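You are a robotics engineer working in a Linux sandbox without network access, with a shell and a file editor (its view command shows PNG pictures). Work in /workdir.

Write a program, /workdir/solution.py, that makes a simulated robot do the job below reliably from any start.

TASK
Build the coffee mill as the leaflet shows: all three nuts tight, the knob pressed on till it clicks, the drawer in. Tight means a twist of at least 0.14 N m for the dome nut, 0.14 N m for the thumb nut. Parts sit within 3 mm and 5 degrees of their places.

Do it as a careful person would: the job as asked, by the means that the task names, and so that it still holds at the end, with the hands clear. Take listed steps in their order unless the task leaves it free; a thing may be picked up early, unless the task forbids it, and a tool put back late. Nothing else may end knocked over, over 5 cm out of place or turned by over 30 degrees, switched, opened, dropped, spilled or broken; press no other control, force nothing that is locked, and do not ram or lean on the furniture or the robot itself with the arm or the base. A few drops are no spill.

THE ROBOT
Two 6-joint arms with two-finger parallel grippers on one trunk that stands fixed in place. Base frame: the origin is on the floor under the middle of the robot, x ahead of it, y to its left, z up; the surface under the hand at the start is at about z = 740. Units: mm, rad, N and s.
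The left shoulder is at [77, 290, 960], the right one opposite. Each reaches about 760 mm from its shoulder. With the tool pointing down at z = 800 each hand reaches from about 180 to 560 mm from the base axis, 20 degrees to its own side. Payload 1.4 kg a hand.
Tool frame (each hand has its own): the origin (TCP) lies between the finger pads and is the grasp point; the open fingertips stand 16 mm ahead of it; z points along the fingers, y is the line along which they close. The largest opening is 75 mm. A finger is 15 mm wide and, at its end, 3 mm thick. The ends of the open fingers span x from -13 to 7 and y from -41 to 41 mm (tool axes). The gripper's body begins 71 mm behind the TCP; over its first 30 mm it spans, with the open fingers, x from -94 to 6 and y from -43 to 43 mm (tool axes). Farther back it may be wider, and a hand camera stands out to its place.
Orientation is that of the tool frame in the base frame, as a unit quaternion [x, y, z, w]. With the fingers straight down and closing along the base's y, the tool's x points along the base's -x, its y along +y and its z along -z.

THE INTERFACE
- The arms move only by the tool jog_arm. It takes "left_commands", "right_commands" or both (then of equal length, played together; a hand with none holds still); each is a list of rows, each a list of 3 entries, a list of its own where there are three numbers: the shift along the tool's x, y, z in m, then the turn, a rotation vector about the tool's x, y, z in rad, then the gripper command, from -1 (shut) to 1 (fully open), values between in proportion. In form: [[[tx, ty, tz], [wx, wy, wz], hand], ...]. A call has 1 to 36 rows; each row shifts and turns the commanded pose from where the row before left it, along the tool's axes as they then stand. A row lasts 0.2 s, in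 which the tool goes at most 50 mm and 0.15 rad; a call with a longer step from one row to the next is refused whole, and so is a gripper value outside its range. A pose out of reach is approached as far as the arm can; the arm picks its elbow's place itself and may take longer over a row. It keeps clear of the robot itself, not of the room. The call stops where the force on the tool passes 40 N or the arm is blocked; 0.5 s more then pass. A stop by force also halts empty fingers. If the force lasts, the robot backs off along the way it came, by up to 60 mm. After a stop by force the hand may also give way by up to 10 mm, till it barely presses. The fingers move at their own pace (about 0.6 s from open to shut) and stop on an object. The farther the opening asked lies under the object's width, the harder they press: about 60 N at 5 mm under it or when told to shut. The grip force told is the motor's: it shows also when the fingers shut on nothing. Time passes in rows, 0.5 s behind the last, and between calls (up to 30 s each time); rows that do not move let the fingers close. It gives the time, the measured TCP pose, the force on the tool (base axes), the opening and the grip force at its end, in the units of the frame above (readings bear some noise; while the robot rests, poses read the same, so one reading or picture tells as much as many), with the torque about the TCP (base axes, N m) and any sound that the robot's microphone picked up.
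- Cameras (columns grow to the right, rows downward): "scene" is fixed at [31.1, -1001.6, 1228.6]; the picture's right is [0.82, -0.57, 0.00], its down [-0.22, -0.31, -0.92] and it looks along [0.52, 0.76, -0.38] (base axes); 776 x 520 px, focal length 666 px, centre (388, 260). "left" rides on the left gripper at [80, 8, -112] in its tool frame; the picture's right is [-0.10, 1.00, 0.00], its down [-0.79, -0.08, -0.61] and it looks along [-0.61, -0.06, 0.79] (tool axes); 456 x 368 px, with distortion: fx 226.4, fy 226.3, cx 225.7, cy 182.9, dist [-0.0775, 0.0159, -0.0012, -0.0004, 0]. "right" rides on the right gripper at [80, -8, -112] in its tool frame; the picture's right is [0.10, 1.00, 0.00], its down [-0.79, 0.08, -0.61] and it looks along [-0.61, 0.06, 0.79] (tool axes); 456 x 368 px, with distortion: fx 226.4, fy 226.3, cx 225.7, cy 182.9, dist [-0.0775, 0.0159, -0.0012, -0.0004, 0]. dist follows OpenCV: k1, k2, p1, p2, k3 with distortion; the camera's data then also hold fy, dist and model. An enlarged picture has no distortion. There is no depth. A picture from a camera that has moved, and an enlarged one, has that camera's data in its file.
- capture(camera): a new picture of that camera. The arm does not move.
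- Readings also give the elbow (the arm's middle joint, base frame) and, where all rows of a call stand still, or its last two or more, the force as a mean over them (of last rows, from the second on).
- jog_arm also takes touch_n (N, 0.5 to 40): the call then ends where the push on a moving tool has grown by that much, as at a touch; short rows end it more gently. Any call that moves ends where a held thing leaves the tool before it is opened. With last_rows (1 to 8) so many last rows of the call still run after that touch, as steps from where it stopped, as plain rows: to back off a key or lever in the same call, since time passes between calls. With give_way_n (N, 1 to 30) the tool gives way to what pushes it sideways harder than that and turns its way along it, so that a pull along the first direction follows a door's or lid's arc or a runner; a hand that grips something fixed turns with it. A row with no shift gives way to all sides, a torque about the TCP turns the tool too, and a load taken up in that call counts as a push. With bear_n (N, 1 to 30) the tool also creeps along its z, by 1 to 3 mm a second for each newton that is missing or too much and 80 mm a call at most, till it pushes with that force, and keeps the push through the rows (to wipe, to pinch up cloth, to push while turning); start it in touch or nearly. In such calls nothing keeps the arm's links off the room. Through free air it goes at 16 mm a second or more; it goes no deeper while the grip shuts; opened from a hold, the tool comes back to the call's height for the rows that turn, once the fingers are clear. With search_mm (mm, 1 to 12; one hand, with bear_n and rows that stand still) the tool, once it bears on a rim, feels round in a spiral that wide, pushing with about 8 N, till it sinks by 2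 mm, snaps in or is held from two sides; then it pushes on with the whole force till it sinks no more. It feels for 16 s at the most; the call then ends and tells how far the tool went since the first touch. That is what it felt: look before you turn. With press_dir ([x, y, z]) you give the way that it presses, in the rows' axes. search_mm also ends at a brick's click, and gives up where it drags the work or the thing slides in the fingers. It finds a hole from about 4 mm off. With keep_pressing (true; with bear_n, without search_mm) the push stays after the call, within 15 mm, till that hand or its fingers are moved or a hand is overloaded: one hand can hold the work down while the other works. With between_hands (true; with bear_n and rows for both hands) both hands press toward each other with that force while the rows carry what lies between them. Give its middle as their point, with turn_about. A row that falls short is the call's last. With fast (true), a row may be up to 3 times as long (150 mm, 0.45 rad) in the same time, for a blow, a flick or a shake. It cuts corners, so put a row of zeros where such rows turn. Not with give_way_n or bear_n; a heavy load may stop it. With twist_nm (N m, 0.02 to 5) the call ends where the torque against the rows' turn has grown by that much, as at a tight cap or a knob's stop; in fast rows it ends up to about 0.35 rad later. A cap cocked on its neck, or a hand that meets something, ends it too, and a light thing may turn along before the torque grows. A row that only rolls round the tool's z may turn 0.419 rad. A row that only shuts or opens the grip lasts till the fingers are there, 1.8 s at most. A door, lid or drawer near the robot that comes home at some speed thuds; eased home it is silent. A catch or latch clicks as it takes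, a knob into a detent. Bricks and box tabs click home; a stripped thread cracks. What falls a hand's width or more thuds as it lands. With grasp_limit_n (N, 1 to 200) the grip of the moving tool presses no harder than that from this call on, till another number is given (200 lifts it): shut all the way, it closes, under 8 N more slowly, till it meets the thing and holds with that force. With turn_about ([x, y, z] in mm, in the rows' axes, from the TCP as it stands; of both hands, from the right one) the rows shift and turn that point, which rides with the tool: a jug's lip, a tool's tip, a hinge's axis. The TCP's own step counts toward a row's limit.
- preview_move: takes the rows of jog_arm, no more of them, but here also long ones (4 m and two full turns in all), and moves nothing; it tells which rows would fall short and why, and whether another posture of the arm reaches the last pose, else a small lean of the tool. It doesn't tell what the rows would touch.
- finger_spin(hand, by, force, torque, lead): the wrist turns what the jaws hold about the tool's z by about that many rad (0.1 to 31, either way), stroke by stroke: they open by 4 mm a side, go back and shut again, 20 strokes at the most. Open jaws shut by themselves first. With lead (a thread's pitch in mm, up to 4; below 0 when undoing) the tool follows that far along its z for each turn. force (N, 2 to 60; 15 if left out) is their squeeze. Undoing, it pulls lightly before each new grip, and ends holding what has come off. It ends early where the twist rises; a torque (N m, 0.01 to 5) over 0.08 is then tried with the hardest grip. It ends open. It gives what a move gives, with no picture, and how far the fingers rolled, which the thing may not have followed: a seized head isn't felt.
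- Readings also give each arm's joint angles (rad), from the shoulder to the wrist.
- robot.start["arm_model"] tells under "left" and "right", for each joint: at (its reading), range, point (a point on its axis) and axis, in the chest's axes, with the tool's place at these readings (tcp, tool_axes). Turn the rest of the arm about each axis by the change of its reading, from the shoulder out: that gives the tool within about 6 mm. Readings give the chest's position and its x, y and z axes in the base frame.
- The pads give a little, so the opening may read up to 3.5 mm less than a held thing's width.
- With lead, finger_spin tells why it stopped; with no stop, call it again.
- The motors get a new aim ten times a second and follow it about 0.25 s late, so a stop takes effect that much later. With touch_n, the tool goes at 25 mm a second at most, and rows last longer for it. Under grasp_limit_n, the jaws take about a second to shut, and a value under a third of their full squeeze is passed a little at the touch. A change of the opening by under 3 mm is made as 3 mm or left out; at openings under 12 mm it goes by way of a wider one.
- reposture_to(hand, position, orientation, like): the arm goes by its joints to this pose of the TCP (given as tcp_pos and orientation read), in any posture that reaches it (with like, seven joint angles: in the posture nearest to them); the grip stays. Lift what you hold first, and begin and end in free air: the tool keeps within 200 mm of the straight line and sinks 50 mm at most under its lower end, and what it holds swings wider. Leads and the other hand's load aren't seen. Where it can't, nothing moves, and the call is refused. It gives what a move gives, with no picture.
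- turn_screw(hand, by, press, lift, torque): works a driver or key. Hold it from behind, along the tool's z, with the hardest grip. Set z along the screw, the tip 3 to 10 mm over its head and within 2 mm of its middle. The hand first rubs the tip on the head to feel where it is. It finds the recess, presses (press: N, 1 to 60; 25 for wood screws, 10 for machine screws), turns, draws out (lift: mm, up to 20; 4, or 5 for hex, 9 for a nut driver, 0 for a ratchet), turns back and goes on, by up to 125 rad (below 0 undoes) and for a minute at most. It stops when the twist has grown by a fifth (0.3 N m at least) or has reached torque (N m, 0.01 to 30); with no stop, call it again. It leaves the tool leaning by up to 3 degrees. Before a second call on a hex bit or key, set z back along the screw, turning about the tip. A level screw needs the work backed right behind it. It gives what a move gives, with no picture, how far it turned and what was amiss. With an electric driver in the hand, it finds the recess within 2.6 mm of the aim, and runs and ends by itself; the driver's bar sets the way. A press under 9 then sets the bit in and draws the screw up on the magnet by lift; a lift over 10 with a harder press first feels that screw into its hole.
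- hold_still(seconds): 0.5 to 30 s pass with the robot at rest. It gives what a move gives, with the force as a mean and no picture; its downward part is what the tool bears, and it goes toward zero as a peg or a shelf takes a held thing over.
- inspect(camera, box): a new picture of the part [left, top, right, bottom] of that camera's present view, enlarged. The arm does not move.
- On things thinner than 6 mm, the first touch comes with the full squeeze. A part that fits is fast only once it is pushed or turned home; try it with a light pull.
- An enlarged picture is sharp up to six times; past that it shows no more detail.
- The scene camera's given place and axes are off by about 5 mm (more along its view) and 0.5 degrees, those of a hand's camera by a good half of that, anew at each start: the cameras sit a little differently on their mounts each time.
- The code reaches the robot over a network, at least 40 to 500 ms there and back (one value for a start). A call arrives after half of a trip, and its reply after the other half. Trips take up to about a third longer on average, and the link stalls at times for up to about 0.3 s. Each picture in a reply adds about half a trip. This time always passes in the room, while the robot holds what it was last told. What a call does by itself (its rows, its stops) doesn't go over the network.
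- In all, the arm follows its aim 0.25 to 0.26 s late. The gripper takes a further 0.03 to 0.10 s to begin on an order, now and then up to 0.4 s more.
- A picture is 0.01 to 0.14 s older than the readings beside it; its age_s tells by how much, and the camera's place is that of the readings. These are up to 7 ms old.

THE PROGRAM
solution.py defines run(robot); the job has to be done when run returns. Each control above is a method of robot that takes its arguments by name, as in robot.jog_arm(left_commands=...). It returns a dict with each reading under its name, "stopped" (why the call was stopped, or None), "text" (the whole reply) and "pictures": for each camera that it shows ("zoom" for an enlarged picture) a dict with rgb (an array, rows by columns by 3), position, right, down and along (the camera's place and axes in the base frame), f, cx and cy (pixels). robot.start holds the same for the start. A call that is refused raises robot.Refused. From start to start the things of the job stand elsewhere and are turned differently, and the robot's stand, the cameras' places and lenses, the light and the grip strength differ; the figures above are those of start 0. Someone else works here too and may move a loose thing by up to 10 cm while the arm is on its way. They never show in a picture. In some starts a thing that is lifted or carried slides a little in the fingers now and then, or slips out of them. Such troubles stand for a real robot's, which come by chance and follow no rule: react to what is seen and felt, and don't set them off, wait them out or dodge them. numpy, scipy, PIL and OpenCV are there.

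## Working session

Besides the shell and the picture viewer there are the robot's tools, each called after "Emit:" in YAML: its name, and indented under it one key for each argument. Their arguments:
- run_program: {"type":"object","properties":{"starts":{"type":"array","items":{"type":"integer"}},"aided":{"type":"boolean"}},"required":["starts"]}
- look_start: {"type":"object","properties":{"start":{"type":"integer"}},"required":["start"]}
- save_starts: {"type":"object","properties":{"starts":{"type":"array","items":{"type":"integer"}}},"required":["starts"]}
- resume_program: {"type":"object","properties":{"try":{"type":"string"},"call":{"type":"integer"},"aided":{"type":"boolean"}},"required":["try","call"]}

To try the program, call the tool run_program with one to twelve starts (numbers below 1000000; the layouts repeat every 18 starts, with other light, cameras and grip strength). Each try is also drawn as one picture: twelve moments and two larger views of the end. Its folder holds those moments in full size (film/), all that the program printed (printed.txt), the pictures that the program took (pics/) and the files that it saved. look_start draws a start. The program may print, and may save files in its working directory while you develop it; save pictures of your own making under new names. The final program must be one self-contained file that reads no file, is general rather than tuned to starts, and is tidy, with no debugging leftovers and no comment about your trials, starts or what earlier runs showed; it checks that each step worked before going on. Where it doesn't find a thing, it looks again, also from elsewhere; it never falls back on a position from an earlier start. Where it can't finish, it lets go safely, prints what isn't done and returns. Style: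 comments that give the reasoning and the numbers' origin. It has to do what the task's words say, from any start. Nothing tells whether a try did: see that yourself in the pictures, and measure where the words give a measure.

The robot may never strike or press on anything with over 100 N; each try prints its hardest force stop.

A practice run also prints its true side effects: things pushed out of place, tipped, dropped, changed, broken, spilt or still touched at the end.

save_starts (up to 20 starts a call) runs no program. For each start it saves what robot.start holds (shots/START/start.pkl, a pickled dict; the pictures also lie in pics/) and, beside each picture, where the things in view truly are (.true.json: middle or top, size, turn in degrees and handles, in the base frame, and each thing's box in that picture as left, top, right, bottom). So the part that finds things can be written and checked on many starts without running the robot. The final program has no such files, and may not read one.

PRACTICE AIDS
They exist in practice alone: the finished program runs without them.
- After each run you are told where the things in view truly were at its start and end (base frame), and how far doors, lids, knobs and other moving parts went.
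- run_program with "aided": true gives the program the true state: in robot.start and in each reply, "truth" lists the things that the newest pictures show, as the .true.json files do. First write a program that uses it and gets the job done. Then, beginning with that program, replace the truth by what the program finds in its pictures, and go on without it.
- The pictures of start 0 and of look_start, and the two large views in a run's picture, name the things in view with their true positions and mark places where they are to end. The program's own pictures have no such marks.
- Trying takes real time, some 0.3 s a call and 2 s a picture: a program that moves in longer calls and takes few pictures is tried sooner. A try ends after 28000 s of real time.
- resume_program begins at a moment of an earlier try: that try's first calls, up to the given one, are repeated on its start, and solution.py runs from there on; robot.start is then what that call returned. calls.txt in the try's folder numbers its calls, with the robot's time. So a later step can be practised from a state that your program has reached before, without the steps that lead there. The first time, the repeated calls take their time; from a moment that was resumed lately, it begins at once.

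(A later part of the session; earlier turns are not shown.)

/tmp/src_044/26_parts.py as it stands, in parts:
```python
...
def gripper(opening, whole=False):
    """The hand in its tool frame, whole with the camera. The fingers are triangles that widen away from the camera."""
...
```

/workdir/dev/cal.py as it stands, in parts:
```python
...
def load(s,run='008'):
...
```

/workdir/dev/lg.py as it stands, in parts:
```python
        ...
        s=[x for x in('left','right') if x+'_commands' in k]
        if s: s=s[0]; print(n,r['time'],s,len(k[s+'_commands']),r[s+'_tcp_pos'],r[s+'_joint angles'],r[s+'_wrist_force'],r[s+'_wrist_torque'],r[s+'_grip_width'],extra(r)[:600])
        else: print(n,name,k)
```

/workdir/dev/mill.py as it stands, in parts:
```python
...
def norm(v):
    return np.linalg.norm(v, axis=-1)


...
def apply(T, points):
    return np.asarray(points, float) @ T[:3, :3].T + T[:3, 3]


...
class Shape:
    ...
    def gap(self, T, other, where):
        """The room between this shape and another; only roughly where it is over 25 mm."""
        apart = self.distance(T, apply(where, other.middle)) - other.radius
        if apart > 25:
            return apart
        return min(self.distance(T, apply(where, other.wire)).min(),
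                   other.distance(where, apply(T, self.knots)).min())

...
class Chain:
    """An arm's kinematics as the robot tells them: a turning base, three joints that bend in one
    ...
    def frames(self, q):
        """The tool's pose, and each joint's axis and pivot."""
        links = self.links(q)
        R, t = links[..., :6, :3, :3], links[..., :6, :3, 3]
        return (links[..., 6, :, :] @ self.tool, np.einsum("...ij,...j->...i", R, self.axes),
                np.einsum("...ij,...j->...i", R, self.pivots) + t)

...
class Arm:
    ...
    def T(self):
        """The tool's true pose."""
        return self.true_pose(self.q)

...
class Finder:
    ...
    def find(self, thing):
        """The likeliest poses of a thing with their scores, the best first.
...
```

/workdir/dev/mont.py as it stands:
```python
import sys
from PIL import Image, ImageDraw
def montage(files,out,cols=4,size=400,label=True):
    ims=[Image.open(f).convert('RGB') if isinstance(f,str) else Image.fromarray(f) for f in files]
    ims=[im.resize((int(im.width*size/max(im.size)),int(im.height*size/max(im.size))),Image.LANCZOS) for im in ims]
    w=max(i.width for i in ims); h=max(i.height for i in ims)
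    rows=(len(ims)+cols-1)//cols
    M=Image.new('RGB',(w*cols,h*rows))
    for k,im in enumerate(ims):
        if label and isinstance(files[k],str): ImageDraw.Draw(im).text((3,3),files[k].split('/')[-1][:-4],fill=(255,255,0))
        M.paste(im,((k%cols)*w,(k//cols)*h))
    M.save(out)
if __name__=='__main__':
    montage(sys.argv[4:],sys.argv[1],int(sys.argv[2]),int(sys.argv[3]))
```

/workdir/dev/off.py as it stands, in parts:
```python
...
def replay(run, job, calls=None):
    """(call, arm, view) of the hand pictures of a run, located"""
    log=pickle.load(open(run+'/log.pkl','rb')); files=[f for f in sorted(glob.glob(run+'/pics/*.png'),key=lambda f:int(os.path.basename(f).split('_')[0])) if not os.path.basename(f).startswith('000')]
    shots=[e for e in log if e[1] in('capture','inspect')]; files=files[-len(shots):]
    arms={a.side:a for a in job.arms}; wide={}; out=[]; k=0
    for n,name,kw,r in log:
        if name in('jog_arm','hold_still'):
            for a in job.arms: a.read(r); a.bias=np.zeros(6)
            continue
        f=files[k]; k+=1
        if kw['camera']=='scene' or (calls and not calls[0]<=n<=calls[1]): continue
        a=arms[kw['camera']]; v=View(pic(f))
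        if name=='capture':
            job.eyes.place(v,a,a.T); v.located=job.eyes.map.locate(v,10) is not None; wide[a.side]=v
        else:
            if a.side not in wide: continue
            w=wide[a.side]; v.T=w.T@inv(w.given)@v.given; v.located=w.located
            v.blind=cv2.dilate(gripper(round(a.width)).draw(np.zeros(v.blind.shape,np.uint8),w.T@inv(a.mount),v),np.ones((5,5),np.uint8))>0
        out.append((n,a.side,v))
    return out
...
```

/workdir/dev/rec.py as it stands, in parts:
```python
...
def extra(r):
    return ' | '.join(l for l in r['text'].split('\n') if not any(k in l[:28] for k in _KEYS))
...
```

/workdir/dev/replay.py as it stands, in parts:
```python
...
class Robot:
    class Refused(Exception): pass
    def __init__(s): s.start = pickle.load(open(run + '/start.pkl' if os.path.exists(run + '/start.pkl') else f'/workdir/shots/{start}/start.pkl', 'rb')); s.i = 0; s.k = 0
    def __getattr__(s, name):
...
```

```bash
cd /workdir && cat dev/off.py | head -40; cat src/26_parts.py; cat > dev/t40.py <<'E'
from off import *
import glob
def segd(a0,a1,b0,b1):
    A=np.linspace(a0,a1,25);B=np.linspace(b0,b1,25); return norm(A[:,None]-B[None]).min()
for run in sorted(glob.glob('runs/046_*')):
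    log=pickle.load(open(run+'/log.pkl','rb')); st=pickle.load(open(run+'/start.pkl','rb'))
    C={s:Chain(st,s) for s in('left','right')}; last=None; n=0
    for i,name,k,r in log:
        if 'meet' in r['text']:
            msg=[l for l in r['text'].split('\n') if 'meet' in l][0]
            q={s:np.array(r[s+'_joint angles'])[Chain.JOINTS] for s in C}
            key=tuple(np.round(np.r_[q['left'],q['right']],1))
            if key==last: continue
            last=key; n+=1
            if n>4: continue
            P={};T={}
            for s in C:
                T[s],_,p=C[s].frames(q[s]); P[s]=np.vstack([p[1:4],apply(T[s],C[s].wrist),apply(T[s],(-44,0,-71)),apply(T[s],(0,0,10)),apply(T[s],(80,0,-112))])
            segs=[(0,1),(1,2),(2,3),(3,4),(4,5),(4,6)]
            D=np.array([[segd(P['left'][a],P['left'][b],P['right'][c],P['right'][d]) for c,d in segs] for a,b in segs])
            g=gripper(75,True).gap(T['left'],gripper(75,True),T['right'])
            print(run[-7:],i,msg[:10],msg[msg.find('('):][:90],'gap',round(g),'min',D.min().round(),np.unravel_index(D.argmin(),D.shape), 'L',T['left'][:3,3].round(),'R',T['right'][:3,3].round())
E
export OMP_NUM_THREADS=1; python dev/t40.py 2>&1 | sed 's/np.int64//g'
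```

```text
import sys; sys.path.insert(0,'/workdir')
from solution import *
import json
def pic(f):
    d=json.load(open(f[:-4]+'.json')); d['rgb']=cv2.imread(f)[...,::-1]; return d
import glob
def replay(run, job, calls=None):
    """(call, arm, view) of the hand pictures of a run, located"""
    log=pickle.load(open(run+'/log.pkl','rb')); files=[f for f in sorted(glob.glob(run+'/pics/*.png'),key=lambda f:int(os.path.basename(f).split('_')[0])) if not os.path.basename(f).startswith('000')]
    shots=[e for e in log if e[1] in('capture','inspect')]; files=files[-len(shots):]
    arms={a.side:a for a in job.arms}; wide={}; out=[]; k=0
    for n,name,kw,r in log:
        if name in('jog_arm','hold_still'):
            for a in job.arms: a.read(r); a.bias=np.zeros(6)
            continue
        f=files[k]; k+=1
        if kw['camera']=='scene' or (calls and not calls[0]<=n<=calls[1]): continue
        a=arms[kw['camera']]; v=View(pic(f))
        if name=='capture':
            job.eyes.place(v,a,a.T); v.located=job.eyes.map.locate(v,10) is not None; wide[a.side]=v
        else:
            if a.side not in wide: continue
            w=wide[a.side]; v.T=w.T@inv(w.given)@v.given; v.located=w.located
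            v.blind=cv2.dilate(gripper(round(a.width)).draw(np.zeros(v.blind.shape,np.uint8),w.T@inv(a.mount),v),np.ones((5,5),np.uint8))>0
        out.append((n,a.side,v))
    return out
def survey(n): return loads_state(f'/workdir/v/survey{n}.pkl')


# ---------------------------------------------------------------------------------------------
# The mill's parts and the gripper. All sizes were measured in enlarged pictures, in mm. A part's
# origin is at its foot and on its axis, and its z points up as in the finished mill.
# ---------------------------------------------------------------------------------------------

TOP = 88.0                          # of the box; its drawer opens towards -y
FLOOR = 12.5                        # of the drawer's opening
DEPTH = 116.0                       # of the drawer, behind its panel
STUDS = [(54.2, 54.2), (-54.2, -54.2)]
EARS = [(76.7, 0), (-76.7, 0)]          # the holes in the hopper's arms
PIN = (85, 0)                       # on the crank, for the knob
FORWARD = rot(EX * np.pi / 2).T     # lays a turned body along -y

SHAPES = {
    "box": Shape(("brown", block(74, 74, (3.2, FLOOR))), ("brown", block(69.8, 69.8, (FLOOR, 78.5))),
                 ("brown", block(73, 73, (78.5, TOP))),
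                 *[("steel", rod(3, TOP, 104, at)) for at in STUDS],
                 lines=[circle(20, TOP), rectangle(51.2, [-69.8], (FLOOR + 0.1, 51)),
                        rectangle(40.5, [-69.8], (55.4, 72.8))]),
    "spindle": Shape(("dark", rod(3, 0, 7.2)), ("dark", turned((14.7, 7.2), (7, 31.3))),
                     ("steel", rod(4.9, 31.3, 120.6)), ("steel", rod(4.3, 120.6, 128.5)),
                     ("steel", turned((2.9, 128.5), (2.9, 133.7), (2.1, 134.5)))),
    "ring burr": Shape(("dark", rod(19.2, 0, 20.8)), ("dark", rod(27, 20.8, 23.8)),
                       ("dark", turned((19.6, 23.8), (19.6, 31.5), (18.6, 33))),
                       lines=[circle(16, 33)]),
    "hopper": Shape(("red", rod(26, 4, 14)), ("red", turned((26, 14), (42.6, 36), (42.6, 44.6))),
                    ("red", rod(10.1, 32.5, 63)), ("red", block(70, 10, (2, 7))),
                    *[("red", rod(11.8, 0, 8, at)) for at in EARS],
                    lines=[circle(39.6, 44.6), circle(5.5, 63),
                           *[circle(3.7, 8, at) for at in EARS]]),
    "thumb nut": Shape(("brass", rod(10.9, 0.8, 11)), lines=[circle(10.5, 12), circle(3.4, 12)]),
    "lid": Shape(("brass", rod(44.1, 0, 1.7)), ("brass", rod(15.5, 5.7, 16)),
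                 lines=[circle(10.6, 16)]),
    "sleeve": Shape(("black", rod(8.9, 0, 12)), lines=[circle(5.8, 11.8)]),
    "setting ring": Shape(("steel", rod(17.2, 0.7, 7.3)), lines=[circle(16.6, 8), circle(5.65, 7.3)]),
    "crank": Shape(("black", block(10.9, 10.9, (0, 7.8))), ("black", block((10.9, 77), 6, (1, 7.2))),
                   ("black", rod(10.6, 0, 8.2, PIN)), ("steel", rod(2.9, 8.2, 24, PIN)),
                   lines=[rectangle(3.9, 3.9, [7.8])]),
    "dome nut": Shape(("steel", rod(10.9, 0.8, 9.6)), ("steel", turned((9, 11), (6.6, 16), (1, 18)))),
    "knob": Shape(("wood", rod(9.1, 0, 18)),
                  ("wood", turned((9.1, 18), (15, 23), (15, 33.5), (13, 36.5), (6.5, 39)))),
    "drawer": Shape(("wood", block(49.4, (0, DEPTH), (0, 35.2))), ("brown", block(55.2, (-8, 0), (1.2, 41))),
                    ("steel", rod(8.8, 18, 28, (0, 21.5)) @ FORWARD),
                    ("steel", rod(5, 8, 18, (0, 21.5)) @ FORWARD),
                    lines=[rectangle(45.8, (3.6, DEPTH - 3.6), [35.2])]),
    "stand": Shape(("wood", rod(28, 0, 12)), lines=[circle(4, 12)]),
    # Details of the box and of the spindle that are measured by themselves.
    "front": Shape(("brass", block(40.5, (-71, -70.8), (55.4, 72.8))),
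                   lines=[rectangle(51.2, [-70.8], (FLOOR + 1, 51))]),
    "studs": Shape(*[("steel", rod(3, TOP + 1, 104, at)) for at in STUDS]),
    "stud": Shape(("steel", rod(2.9, 96.5, 104))),
    "square": Shape(("steel", np.vstack([block(3.6, 3.6, (120.6, 126)), block(3, 3, [128.5])])),
                    ("steel", turned((2.9, 128.5), (2.9, 133.7), (2.1, 134.5)))),
}

# The robot's platform, its post and the columns of its arms, in the base frame.
TRUNK = Shape(("black", block((-200, 170), 430, (790, 865))), ("black", rod(70, 865, 1600, (-47, 0))),
              *[("black", rod(60, 865, 1010, (60, y))) for y in (300, -300)])
TIP = 16.0                          # the fingertips stand so far ahead of the TCP


@lru_cache(maxsize=None)
def gripper(opening, whole=False):
    """The hand in its tool frame, whole with the camera. The fingers are triangles that widen away from the camera."""
    inner = opening / 2
    levels = [block((back, 6), (inner, inner + thick), [z]) for back, thick, z in
              [(-6, 3, TIP), (-31, 8, -12), (-58, 15, -33), (-96, 21, -47), (-96, 24, -71)]]
    fingers = [np.vstack(levels[k:k + 2]) * [1, side, 1] for k in range(4) for side in (1, -1)]
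    body = [block((-96, 7), 46, (-95, -60)), block((-78, -10), 34, (-210, -95))]
    camera = [block((68, 102), 24, (-140, -98)), block((-10, 68), 20, (-140, -120))]
    return Shape(*[("black", corners) for corners in fingers + body + whole * camera])


def fingertips(opening):
    """The fingers' ends exactly as the hand camera sees them; only their outer edges count."""
    end = np.vstack([block(5.75, (0.05, 2.9), [15.5]), block((-27.5, 5.75), [0.05], [-12.5]),
                     [[5.75, 7.9, -12.5], [-27.5, 5.9, -12.5]]]) + [0, opening / 2, 0]
    shape = Shape(("black", end), ("black", end * [1, -1, 1]))
    real = np.any(shape.ends[..., 2] > 0, 1)
    shape.ends, shape.sides, shape.sharp = shape.ends[real], shape.sides[real], ~real[real]
    return shape
start54 654 left hand  (row 1: the arm would meet the other arm; short by 3.0 mm and 0.07 rad) gap 41 min 122.0 ((0), (3)) L [438. 187. 861.] R [197. 155. 954.]
start54 673 left hand  (row 2: the arm would meet the other arm; short by 9.0 mm and 0.122 rad) gap 28 min 120.0 ((0), (3)) L [439. 187. 860.] R [198. 154. 953.]
start57 769 left hand  (row 10: the arm would meet the other arm; short by 0.0 mm and 0.227 rad) gap 32 min 137.0 ((0), (3)) L [426. 198. 860.] R [195. 141. 949.]
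start57 828 left hand  (row 1: the arm would meet the other arm; short by 1.0 mm and 0.087 rad) gap 28 min 137.0 ((0), (3)) L [426. 198. 856.] R [196. 141. 949.]
start57 842 left hand  (row 9: the arm would meet the other arm; short by 0.0 mm and 0.052 rad) gap 34 min 136.0 ((0), (3)) L [425. 197. 858.] R [196. 141. 949.]
start57 898 left hand  (row 9: the arm would meet the other arm; short by 1.0 mm and 0.14 rad) gap 37 min 137.0 ((0), (3)) L [423. 197. 858.] R [196. 141. 949.]
start59 931 left hand  (row 1: the arm would meet the other arm; short by 1.0 mm and 0.087 rad) gap 31 min 132.0 ((0), (3)) L [418. 185. 860.] R [184. 148. 954.]
start59 943 left hand  (row 1: the arm would meet the other arm; short by 4.0 mm and 0.297 rad) gap 31 min 132.0 ((0), (3)) L [418. 185. 860.] R [184. 148. 954.]
start59 972 left hand  (row 1: the arm would meet the other arm; short by 1.0 mm and 0.087 rad) gap 30 min 132.0 ((0), (3)) L [417. 185. 856.] R [184. 149. 954.]
start59 974 left hand  (row 1: the arm would meet the other arm; short by 1.0 mm and 0.105 rad) gap 30 min 132.0 ((0), (3)) L [417. 185. 856.] R [184. 149. 954.]
start60 571 left hand  (row 23: the arm would meet the other arm; short by 1.0 mm and 0.07 rad) gap 89 min 132.0 ((0), (3)) L [401. 193. 859.] R [179. 142. 952.]
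start60 584 left hand  (row 13: the arm would meet the other arm; short by 1.0 mm and 0.07 rad) gap 91 min 132.0 ((0), (3)) L [403. 193. 861.] R [179. 142. 952.]
start60 680 left hand  (row 13: the arm would meet the other arm; short by 0.0 mm and 0.07 rad) gap 91 min 132.0 ((0), (3)) L [403. 193. 858.] R [179. 142. 952.]
start68 729 right hand (row 26: the arm would meet the other arm; short by 21.0 mm and 0.035 rad) gap 32 min 142.0 ((0), (3)) L [449. 202. 888.] R [214. 161. 977.]
start68 787 right hand (row 26: the arm would meet the other arm; short by 21.0 mm and 0.035 rad) gap 28 min 141.0 ((0), (3)) L [450. 202. 889.] R [214. 163. 982.]
start68 789 left hand  (row 1: the arm would meet the other arm; short by 17.0 mm and 0.017 rad) gap 29 min 141.0 ((0), (3)) L [448. 202. 889.] R [214. 164. 982.]
```

```bash
cd /workdir && sed -n '/checkpoint crank/,$p' runs/046_start59/out.txt | grep -v located | cut -c1-230 | head -75
```

```text
== checkpoint crank: call 2095 t=2789.6 cpu=188
[2095 2790s] plan dome nut 7 1 relay (np.float64(2.05), 'right', 0, array([ 302.66, -284.09,  740.  ,    0.21,    0.  ]), '->', array([330., -30., 740.,  15.,   0.])) cpu 189
[2099 2799s] refit dome nut 0.49 [0.35 0.6  0.   0.   0.   1.49] at [ 296.89 -283.49  740.      1.7     0.  ] snap 157
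[2104 2807s] shut right [ 0.33 -0.19 -0.03  0.08 -0.13 -0.04] F [-0.2 -0.5 -0.2] w 19.3 
[2106 2810s] lifted right [ 2.67 -0.07  1.97  0.08 -0.81  0.04] F [0.3 0.  0.3] w 19.3 
[2110 2819s] down right [ 1.29  0.72  0.89  0.05 -0.37  0.01] F [0.3 0.4 0.6] w 19.3 
[2114 2823s] refit dome nut 0.73 [-0.06  0.82  0.    0.    0.    0.09] at [337.47 -28.44 740.    15.12   0.  ] snap 158
[2114 2823s] plan dome nut 9 1 direct (np.float64(1.42), 'left', 0, array([337.47, -28.44, 740.  , -44.88,   0.  ]), '->', array([375.75, 130.92, 919.3 , -10.99,   0.  ])) cpu 190
[2118 2836s] refit dome nut 0.82 [ 2.41 -2.01  0.    0.    0.    0.49] at [337.84 -28.41 740.   -44.39   0.  ] snap 159
[2122 2843s] shut left [ 0.16 -0.16  0.07 -0.28  0.3   0.23] F [ 1.2 -1.1  1. ] w 19.6 
[2124 2846s] lifted left [ 0.74  0.69 -3.4   0.22  0.17  0.11] F [ 0.5 -1.2 -0.9] w 19.6 
[2130 2858s] refit box 0.56 [-0.47  0.11  0.    0.    0.    0.11] at [ 375.28  131.03  740.   -168.39    0.  ] snap 160
[2134 2858s] refit dome nut 0.78 [ 0.08 -0.    1.05 -0.01  0.5   0.06] at [375.01 131.19 937.11 -11.05   0.67] snap 162
[2134 2858s] refit spindle 0.62 [ 0.    0.    0.    0.22 -0.01 -0.  ] at [375.88 130.19 791.49 -18.43   0.22] snap 164
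[2138 2858s] refit crank 0.82 [-0.31 -1.57  5.55 15.58 -6.95  0.44] at [ 375.97  129.86  914.59 -119.42   15.78] snap 166
[2138 2858s] steady 18 20
[2142 2871s] shut right [2.39 3.55 0.89 0.24 0.02 0.02] F [-0.9 -0.6 -0.5] w 4.8 
[2143 2875s] level right [ 0.21 -0.2   0.13  0.01 -0.47  0.03] F [-0.8 -1.  -1. ] w 4.8  [ 0.34 -0.17  0.5   0.01 -0.47  0.03]
[2149 2884s] before left [-0.07  0.66  2.55 -0.21  0.34  0.23] F [ 1.7  0.2 -0.1] w 19.6 
[2156 2891s] on tip left [-0.28  0.42  0.67 -0.11  0.67  0.2 ] F [0.  0.2 0. ] w 19.6 
[2159 2896s] wiggled left [0.15 0.41 0.7  0.03 0.71 0.28] F [ 0.  -0.2 -0.1] w 19.6 
[2162 2904s] stroke left [ 0.22 -0.3  -1.12 -0.06 -0.08  0.  ] F [ 2.2 -1.6  3.7] w 19.6  [0.04 0.04 0.07] 112.33998504782903
[2165 2908s] tug left [ 2.22  1.58 -0.26  0.64  1.24 -0.19] F [-2.3  0.5 -2.6] w 19.6 
[2165 2908s] range [ 41.75 -73.25]
[2167 2914s] back left [ 0.06 -1.62 -0.79 -0.17 -0.05 -0.32] F [ 0.8  0.1 -0.2] w 35.4 
[2169 2914s] refit dome nut 0.76 [ 1.56  0.82 -1.96  0.    0.    0.  ] at [377.03 131.82 923.43  41.75   0.  ] snap 168
[2169 2914s] nut [ 1.23  1.5   4.13 52.64  0.  ]
[2172 2921s] stroke left [ 0.06 -2.41 -0.28 -0.58  0.03 -0.  ] F [ 2.1 -2.4  1.4] w 18.4  [ 0.09 -0.07  0.07] 113.72719824268425
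[2174 2925s] back left [ 0.01 -1.13 -0.45 -0.16  0.05 -0.26] F [ 1.3 -0.5  0.5] w 36.3 
[2176 2928s] stroke left [ 0.95 -0.78 -0.77  0.38  0.59 -0.  ] F [1.  1.  1.6] w 19.6 stopped in row 4 (left hand): the torque grew by the amount asked; the commanded pose is now the measured one [-0.3  -0.24 -0.02] 21.85834244936
[2177 2930s] twist left [-0.41 -2.   -1.02  0.38  0.67  3.56] F [0.3 0.2 0.8] w 19.6  [ 0.02 -0.1   0.04]
[2178 2930s] twist left [-1.11 -1.45 -1.17  0.17  0.44  3.58] F [-1.3  0.2  0.3] w 19.6  [ 0.01 -0.07  0.06]
[2179 2932s] twist left [-1.89 -1.21 -1.28  0.05  0.23  3.95] F [-0.8 -0.2 -0.3] w 19.6  [ 0.08 -0.01  0.08]
[2180 2933s] twist left [-2.06 -1.05 -1.26  0.04  0.18  3.87] F [-2.5  1.7 -0.2] w 19.6  [ 0.02 -0.03  0.06]
[2181 2934s] twist left [-1.84 -1.18 -1.34  0.05  0.26  3.55] F [-2.9  1.4  0.5] w 19.6  [-0.08 -0.01  0.02]
[2182 2935s] twist left [-1.65 -1.19 -1.36  0.11  0.34  3.88] F [-1.8  1.9  0.5] w 19.6  [-0.03 -0.02  0.04]
[2183 2936s] twist left [-1.82 -0.94 -1.4  -0.14  0.22  3.73] F [-1.4  0.9  0.2] w 19.6  [-0.01  0.    0.04]
[2184 2937s] twist left [-1.63 -0.97 -1.46 -0.21  0.24  3.59] F [-3.   0.7 -0.2] w 19.6  [ 0.06 -0.07  0.04]
[2185 2938s] twist left [-1.43 -1.16 -1.46 -0.15  0.22  3.76] F [-2.3  1.7  0.1] w 19.6  [ 0.01 -0.02  0.06]
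[2186 2939s] twist left [-1.38 -1.29 -1.1  -0.21  0.08  3.4 ] F [-0.2 -0.5 -0.5] w 19.6  [0.03 0.02 0.06]
[2187 2940s] twist left [-1.45 -1.38 -0.77 -0.24  0.04  3.53] F [ 1.3 -0.2 -0.8] w 19.6  [0.   0.02 0.03]
[2188 2941s] twist left [-1.5  -1.54 -0.57 -0.24  0.07  3.63] F [-0.1 -0.9  0.1] w 19.6  [-0.02  0.    0.06]
[2189 2942s] twist left [-1.25 -1.77 -0.38 -0.28 -0.06  3.7 ] F [ 3.1 -1.   1.5] w 19.6  [-0.03  0.04  0.06]
[2190 2943s] twist left [-1.1  -1.77 -0.42 -0.23 -0.02  3.89] F [ 2.5 -1.4  2.1] w 19.6  [-0.05 -0.06  0.03]
[2191 2944s] twist left [-1.29 -1.74 -0.35 -0.33 -0.15  3.64] F [ 2.9 -1.2  1.8] w 19.6  [0.04 0.12 0.03]
[2192 2945s] twist left [-1.01 -1.78 -0.46 -0.31 -0.03  3.96] F [ 1.8 -1.2  3.1] w 19.6  [0.01 0.06 0.04]
[2193 2946s] twist left [-1.29 -1.61 -0.59 -0.26 -0.05  3.9 ] F [ 0.9 -0.3  0.4] w 19.6  [-0.02 -0.01  0.01]
[2194 2947s] twist left [-0.84 -1.87 -0.55 -0.16  0.07  3.67] F [ 2.3 -0.6  1.7] w 19.6  [-0.03 -0.02  0.05]
[2195 2948s] twist left [-1.31 -1.51 -0.65 -0.3  -0.06  3.69] F [ 0.9 -0.5 -0.4] w 19.6  [0.01 0.07 0.02]
[2196 2949s] twist left [-0.9  -2.04 -0.35 -0.25  0.01  3.62] F [ 2.  -1.8  1.3] w 19.6  [-0.09  0.03  0.01]
[2198 2954s] back left [-1.8  -0.77 -2.52 -0.24  0.29  3.22] F [ 0.5 -1.1  0.6] w 35.4 
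[2202 2961s] stroke left [-0.96 -1.92  0.51 -0.21  0.03 -0.  ] F [ 1.4 -1.3  1. ] w 18.4  [0.08 0.   0.06] 114.12856420823961
[2204 2966s] back left [-0.66 -1.33 -0.15  0.03  0.08 -0.29] F [ 1.6 -1.4 -0.4] w 36.6 
[2206 2971s] stroke left [-0.63 -1.12  0.21 -0.26  0.12 -0.  ] F [ 1.4 -2.6  0.9] w 19.6  [ 0.15 -0.02  0.08] 113.83523055823117
[2208 2975s] back left [-0.08  0.55 -0.91 -0.    0.18  0.13] F [ 0.4 -0.3  0.2] w 35.4 
[2210 2975s] refit dome nut 0.79 [ 0.31  0.56 -1.32  0.    0.    0.  ] at [377.34 132.38 921.1   41.75   0.  ] snap 169
[2210 2975s] nut [ 1.43  2.1   1.8  52.64  0.  ]
[2212 2981s] stroke left [ 0.1  -2.81  0.84 -0.42 -0.01 -0.  ] F [ 1.5 -3.1  1.3] w 18.2  [ 0.16 -0.07  0.07] 114.61249142803986
[2214 2985s] back left [ 0.16  0.13 -0.25 -0.05  0.02  0.08] F [ 1.3 -0.2  0.7] w 36.1 
[2216 2991s] stroke left [-0.28 -3.    0.46 -0.7   0.04 -0.  ] F [ 2.1 -2.1  1.8] w 19.6  [ 0.14 -0.07  0.03] 114.63983968592177
[2218 2995s] back left [-0.41 -0.74 -0.12 -0.17  0.02 -0.17] F [ 0.5 -0.1  0.5] w 35.6 
[2220 3000s] stroke left [-0.84 -2.5   0.33 -0.36  0.08 -0.  ] F [ 1.6 -2.9  0.7] w 18.4  [ 0.09 -0.04  0.05] 114.51667418627117
[2222 3004s] back left [-0.2  -0.64 -0.36  0.08  0.17 -0.33] F [ 0.6 -0.5  0.2] w 36.3 
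[2224 3009s] stroke left [-0.79 -2.71  0.03 -0.42 -0.03 -0.  ] F [ 2.1 -2.6  1.6] w 19.6  [ 0.12 -0.05  0.05] 113.94674104388169
[2226 3013s] back left [-0.09 -1.86  0.48 -0.14  0.02 -0.24] F [ 1.2 -2.2  0.9] w 35.4 
[2228 3013s] refit dome nut 0.77 [ 0.16  0.32 -0.58  0.    0.    0.  ] at [377.5  132.7  919.26  41.75   0.  ] snap 170
[2228 3013s] nut [ 1.53  2.45 -0.04 52.64  0.  ]
[2230 3019s] stroke left [-1.27 -1.57  0.96 -0.55 -0.12 -0.  ] F [ 0.8 -2.8  1.5] w 18.4  [0.15 0.   0.04] 114.08480793220473
[2232 3024s] back left [-0.79 -0.03 -0.28 -0.07  0.06 -0.01] F [ 0.9 -0.5 -0.4] w 36.3 
[2234 3028s] stroke left [-0.69 -2.65  0.39 -0.48 -0.06 -0.  ] F [ 1.8 -3.9  1.3] w 19.6  [ 0.18 -0.05  0.05] 114.42009470694542
[2236 3033s] back left [-0.92 -0.68 -0.1  -0.16 -0.05 -0.27] F [ 1.3  0.1 -0.7] w 36.6 
[2238 3038s] stroke left [-1.21 -2.23  0.78 -0.55  0.11 -0.  ] F [ 1.6 -3.2  1.1] w 18.4  [ 0.11 -0.03  0.06] 113.69420242004743
[2240 3042s] back left [-0.17 -0.42  0.05 -0.    0.04 -0.37] F [ 0.4 -0.8  0.5] w 36.3 
[2242 3049s] stroke left [-0.68 -3.61  0.63 -0.25 -0.16  0.  ] F [ 1.7 -2.3  0.7] w 19.6  [ 0.09 -0.01  0.09] 113.86373349329163
[2244 3054s] back left [-1.07 -1.92  0.12 -0.16 -0.1  -0.04] F [ 1.4 -1.1  0.7] w 36.6 
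```

View /workdir/runs/046_start59/film.png

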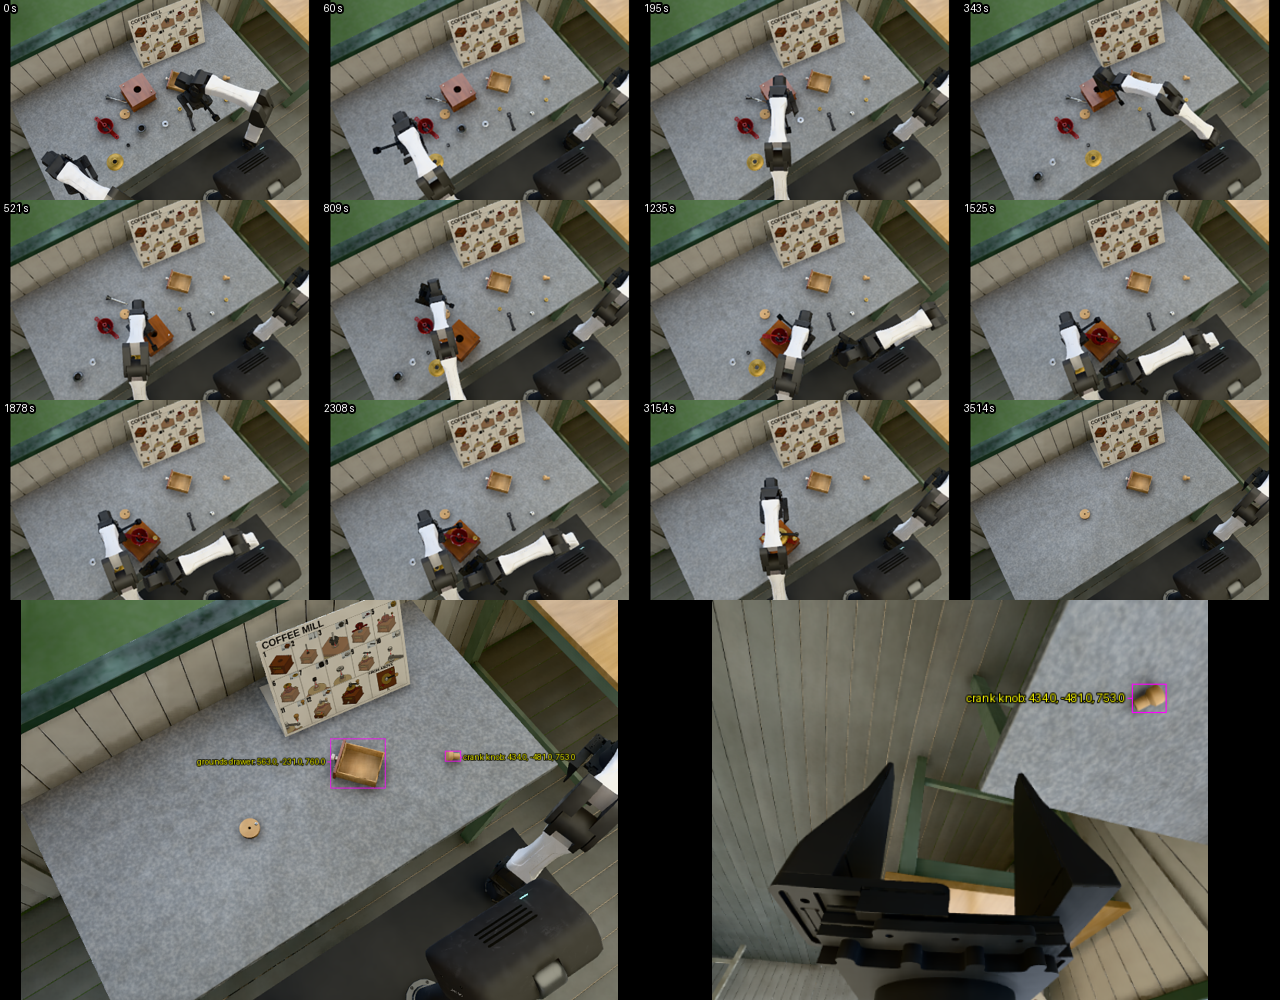

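```bash
cd /workdir && sed -n '/^\[2244 /,$p' runs/046_start59/out.txt | grep -v located | cut -c1-250 | head -60; cat > dev/cl.py <<'E'
# calls of a run: cl.py RUN a b
import sys,pickle,numpy as np
sys.path.insert(0,'/workdir'); from solution import extra
log=pickle.load(open(f'runs/{sys.argv[1]}/log.pkl','rb'))
for n,name,k,r in log:
    if int(sys.argv[2])<=n<=int(sys.argv[3]) and name=='jog_arm':
        s='left' if 'left_commands' in k else 'right'
        print(n,f"{r['time']:.0f}",s[0],len(k[s+'_commands']),'g%.0f'%((k[s+'_commands'][-1][2]+1)*37.5),r[s+'_tcp_pos'],'F',r[s+'_wrist_force'],'T',r[s+'_wrist_torque'][2],'w',r[s+'_grip_width'],extra(r)[:110])
E
python dev/cl.py 046_start59 2244 2262
```

```text
[2244 3054s] back left [-1.07 -1.92  0.12 -0.16 -0.1  -0.04] F [ 1.4 -1.1  0.7] w 36.6 
[2246 3054s] refit dome nut 0.78 [ 0.79 -0.18 -0.63  0.    0.    0.  ] at [378.3  132.52 917.35  41.75   0.  ] snap 171
[2246 3054s] nut [ 2.34  2.42 -1.95 52.64  0.  ]
[2248 3057s] !! TROUBLE the fingers have missed the dome nut @ set_dome_nut>run_down | 
[2295 3142s] stock
[2301 3160s] refit box 0.64 [ 0.34 -0.32  0.    0.    0.   -0.01] at [ 375.81  131.11  740.   -168.7     0.  ] snap 172
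[2305 3160s] refit crank 0.77 [-0.84 -0.11 -1.86 -8.35  3.68 -2.59] at [ 375.65  129.82  912.72 -122.1     6.66] snap 174
[2309 3171s] refit dome nut 0.53 [-0.53 -0.08  0.    0.    0.    2.12] at [370.15 132.49 917.35  24.4    0.  ] snap 176
[2317 3181s] shut left [-0.77 -2.3   1.03 -0.83  0.2   0.28] F [ 1.3 -1.6  1.3] w 18.6 
[2317 3181s] steady 19 28
[2322 3198s] shut right [ 0.74  3.21 -0.26 -0.01 -0.01  0.23] F [ 0.4  0.4 -1. ] w 0.0 
[2322 3198s] !! TROUBLE the right hand has missed the crank @ set_dome_nut>hold_crank | 
[2365 3276s] stock
[2371 3300s] refit box 0.03 [-0.59 -0.89  0.    0.    0.   -0.78] at [ 375.23  130.22  740.   -169.48    0.  ] snap 177
[2375 3300s] refit crank 0.03 [ 0.51  1.24  0.66 -1.69 -1.    0.93] at [ 376.17  131.06  913.38 -120.98    5.68] snap 179
[2379 3312s] refit dome nut 0.01 [ 0.3   0.39  0.    0.    0.   -0.04] at [370.98 135.01 917.35  22.24   0.  ] snap 181
[2379 3312s] !! TROUBLE the dome nut is not where it should be @ set_dome_nut>return_to_nut>take>find_again | 
[2420 3385s] stock box off 1008 hopper off 1093 lid off 1130 crank off 1199 ring burr off 1047 thumb nut off 997 thumb nut off 1018 spindle off 1092 sleeve off 1143 setting ring off 1158
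[2426 3407s] refit box 0.04 [ 0.34 -0.28  0.    0.    0.   -0.83] at [ 376.15  130.83  740.   -169.53    0.  ] snap 182
[2430 3407s] refit crank 0.04 [ 0.77  1.1  -2.25 -6.77  1.99  0.47] at [ 376.43  130.92  910.47 -121.52    0.79] snap 184
[2434 3418s] refit dome nut 0.03 [ 3.21  1.7   0.    0.    0.   -0.06] at [380.01 144.48 919.3   -5.6    0.  ] snap 186
[2434 3418s] !! TROUBLE the dome nut is not where it should be @ set_dome_nut>return_to_nut>take>find_again | 
[2479 3498s] stock box off 1008 hopper off 1093 lid off 1130 crank off 1199 ring burr off 1047 thumb nut off 997 thumb nut off 1018 spindle off 1092 sleeve off 1143 setting ring off 1158 dome nut MISSING
[2479 3498s] !! TROUBLE the dome nut was not found @ set_dome_nut>part | 
!! GAVE UP dome nut
== end 3514.4
2244 3054 l 13 g36 [379.9, 122.6, 936.6] F [1.4, -1.1, 0.7] T 0.0 w 36.6 
2247 3055 l 2 g36 [380.8, 125.4, 935.5] F [-0.4, 0.6, -0.7] T -0.03 w 36.6 
2248 3057 l 3 g0 [384.5, 127.8, 935.3] F [0.5, 0.6, 0.1] T 0.16 w 23.0 
2249 3058 l 4 g37 [384.7, 128.2, 935.5] F [0.1, -0.5, -0.6] T 0.03 w 36.8 
2250 3060 l 7 g37 [383.5, 129.3, 980.3] F [-2.1, 1.1, -1.4] T 0.0 w 36.8 
2251 3062 r 4 g19 [336.9, 55.4, 937.2] F [0.5, -0.1, 0.6] T 0.07 w 18.9 
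2252 3064 r 7 g19 [327.6, 13.9, 953.0] F [0.0, 0.8, 1.2] T -0.04 w 18.9 
2253 3066 r 7 g19 [326.5, 12.3, 997.6] F [0.6, -0.4, 0.5] T -0.01 w 18.9 
2254 3070 l 19 g37 [129.7, 550.8, 1010.9] F [0.1, -0.2, -1.3] T -0.01 w 36.8 
2255 3076 r 26 g75 [252.5, -425.0, 999.5] F [0.0, 0.6, 0.0] T -0.01 w 75.0 
2257 3079 r 11 g75 [472.7, -440.4, 949.0] F [-0.3, 1.5, 1.0] T 0.02 w 75.0 
2259 3084 r 19 g75 [513.4, -264.6, 941.9] F [-0.4, -0.5, -0.3] T 0.01 w 75.0 
2261 3088 r 16 g75 [154.4, -35.8, 969.7] F [0.1, 0.9, 1.0] T 0.02 w 75.0 
```

```bash
cd /workdir && python dev/cl.py 046_start59 2305 2345; python dev/mont.py v/a.png 3 420 runs/046_start59/snaps/{171,174,175,176,177,178}*.jpg
```

```text
2306 3168 r 24 g75 [130.5, -552.2, 1006.9] F [0.3, 0.5, -0.5] T 0.0 w 75.0 
2307 3171 l 12 g36 [379.6, 125.7, 956.9] F [0.3, 0.2, 0.2] T -0.03 w 35.9 
2310 3173 l 4 g36 [372.5, 125.2, 948.0] F [1.5, -0.6, 0.7] T 0.02 w 35.9 
2311 3175 l 6 g36 [371.1, 124.7, 936.0] F [1.0, -0.2, 0.8] T 0.0 w 35.9 
2312 3176 l 2 g36 [370.8, 123.6, 935.3] F [-1.2, 0.2, 0.5] T -0.01 w 35.9 
2313 3177 l 2 g36 [370.9, 123.4, 935.1] F [-0.8, 0.8, 0.5] T -0.04 w 35.9 
2314 3178 l 2 g36 [371.0, 123.3, 935.0] F [-1.1, 0.5, 0.2] T -0.03 w 35.9 
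2315 3179 l 2 g36 [371.3, 123.6, 935.2] F [0.2, -0.9, 0.3] T 0.03 w 35.9 
2316 3180 l 2 g36 [371.8, 123.4, 935.1] F [0.0, -0.4, 1.5] T 0.0 w 35.9 
2317 3181 l 3 g0 [371.7, 120.5, 935.8] F [1.3, -1.6, 1.3] T -0.03 w 18.6 
2318 3186 l 19 g0 [130.4, 568.7, 985.6] F [0.4, 1.5, -14.2] T 0.02 w 18.4 
2319 3193 r 28 g32 [321.3, 8.9, 926.5] F [0.3, -0.1, -0.7] T -0.04 w 32.0 
2321 3196 r 11 g32 [333.0, 52.7, 929.0] F [-0.6, 0.0, 0.8] T 0.0 w 32.0 
2322 3198 r 3 g0 [332.8, 52.9, 929.1] F [0.4, 0.4, -1.0] T 0.0 w 0.0 
2323 3199 l 4 g32 [128.4, 553.4, 1001.6] F [0.7, 0.9, -0.8] T -0.03 w 32.4 heard: thud, thud
2324 3200 r 4 g14 [332.8, 52.9, 929.3] F [0.8, 0.4, 0.3] T 0.03 w 14.0 
2325 3202 r 7 g14 [319.4, 10.7, 936.3] F [0.7, 1.4, -1.1] T -0.05 w 14.0 
2326 3204 r 7 g14 [318.6, 10.2, 985.0] F [-1.0, -0.3, 0.0] T 0.04 w 14.0 
2327 3210 r 26 g75 [429.7, -517.4, 947.8] F [-1.3, 1.8, -0.5] T 0.03 w 75.0 
2329 3215 r 19 g75 [516.0, -359.5, 944.0] F [-3.3, -0.9, -2.0] T 0.0 w 75.0 
2331 3219 r 12 g75 [467.0, -114.5, 937.6] F [0.9, -1.1, 0.4] T 0.01 w 75.0 
2333 3222 r 12 g75 [202.0, -66.8, 976.7] F [0.3, 0.3, -0.6] T -0.01 w 75.0 
2335 3225 r 11 g75 [286.5, -287.7, 1007.7] F [0.2, 0.3, 0.5] T -0.02 w 75.0 
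2337 3229 r 12 g75 [411.1, -399.8, 990.9] F [-0.2, 0.8, -0.7] T 0.0 w 75.0 
2339 3234 r 20 g75 [292.8, -278.6, 1021.0] F [0.6, 0.0, -0.4] T 0.01 w 75.0 
2341 3238 r 16 g75 [419.6, -236.6, 963.8] F [-2.0, -0.3, -1.6] T 0.02 w 75.0 
2343 3242 r 17 g75 [128.7, -551.8, 1006.7] F [0.4, -0.9, 0.9] T -0.01 w 75.0 
2344 3246 l 13 g75 [430.3, 500.2, 971.8] F [-1.8, -1.3, -1.4] T -0.04 w 75.0 
```

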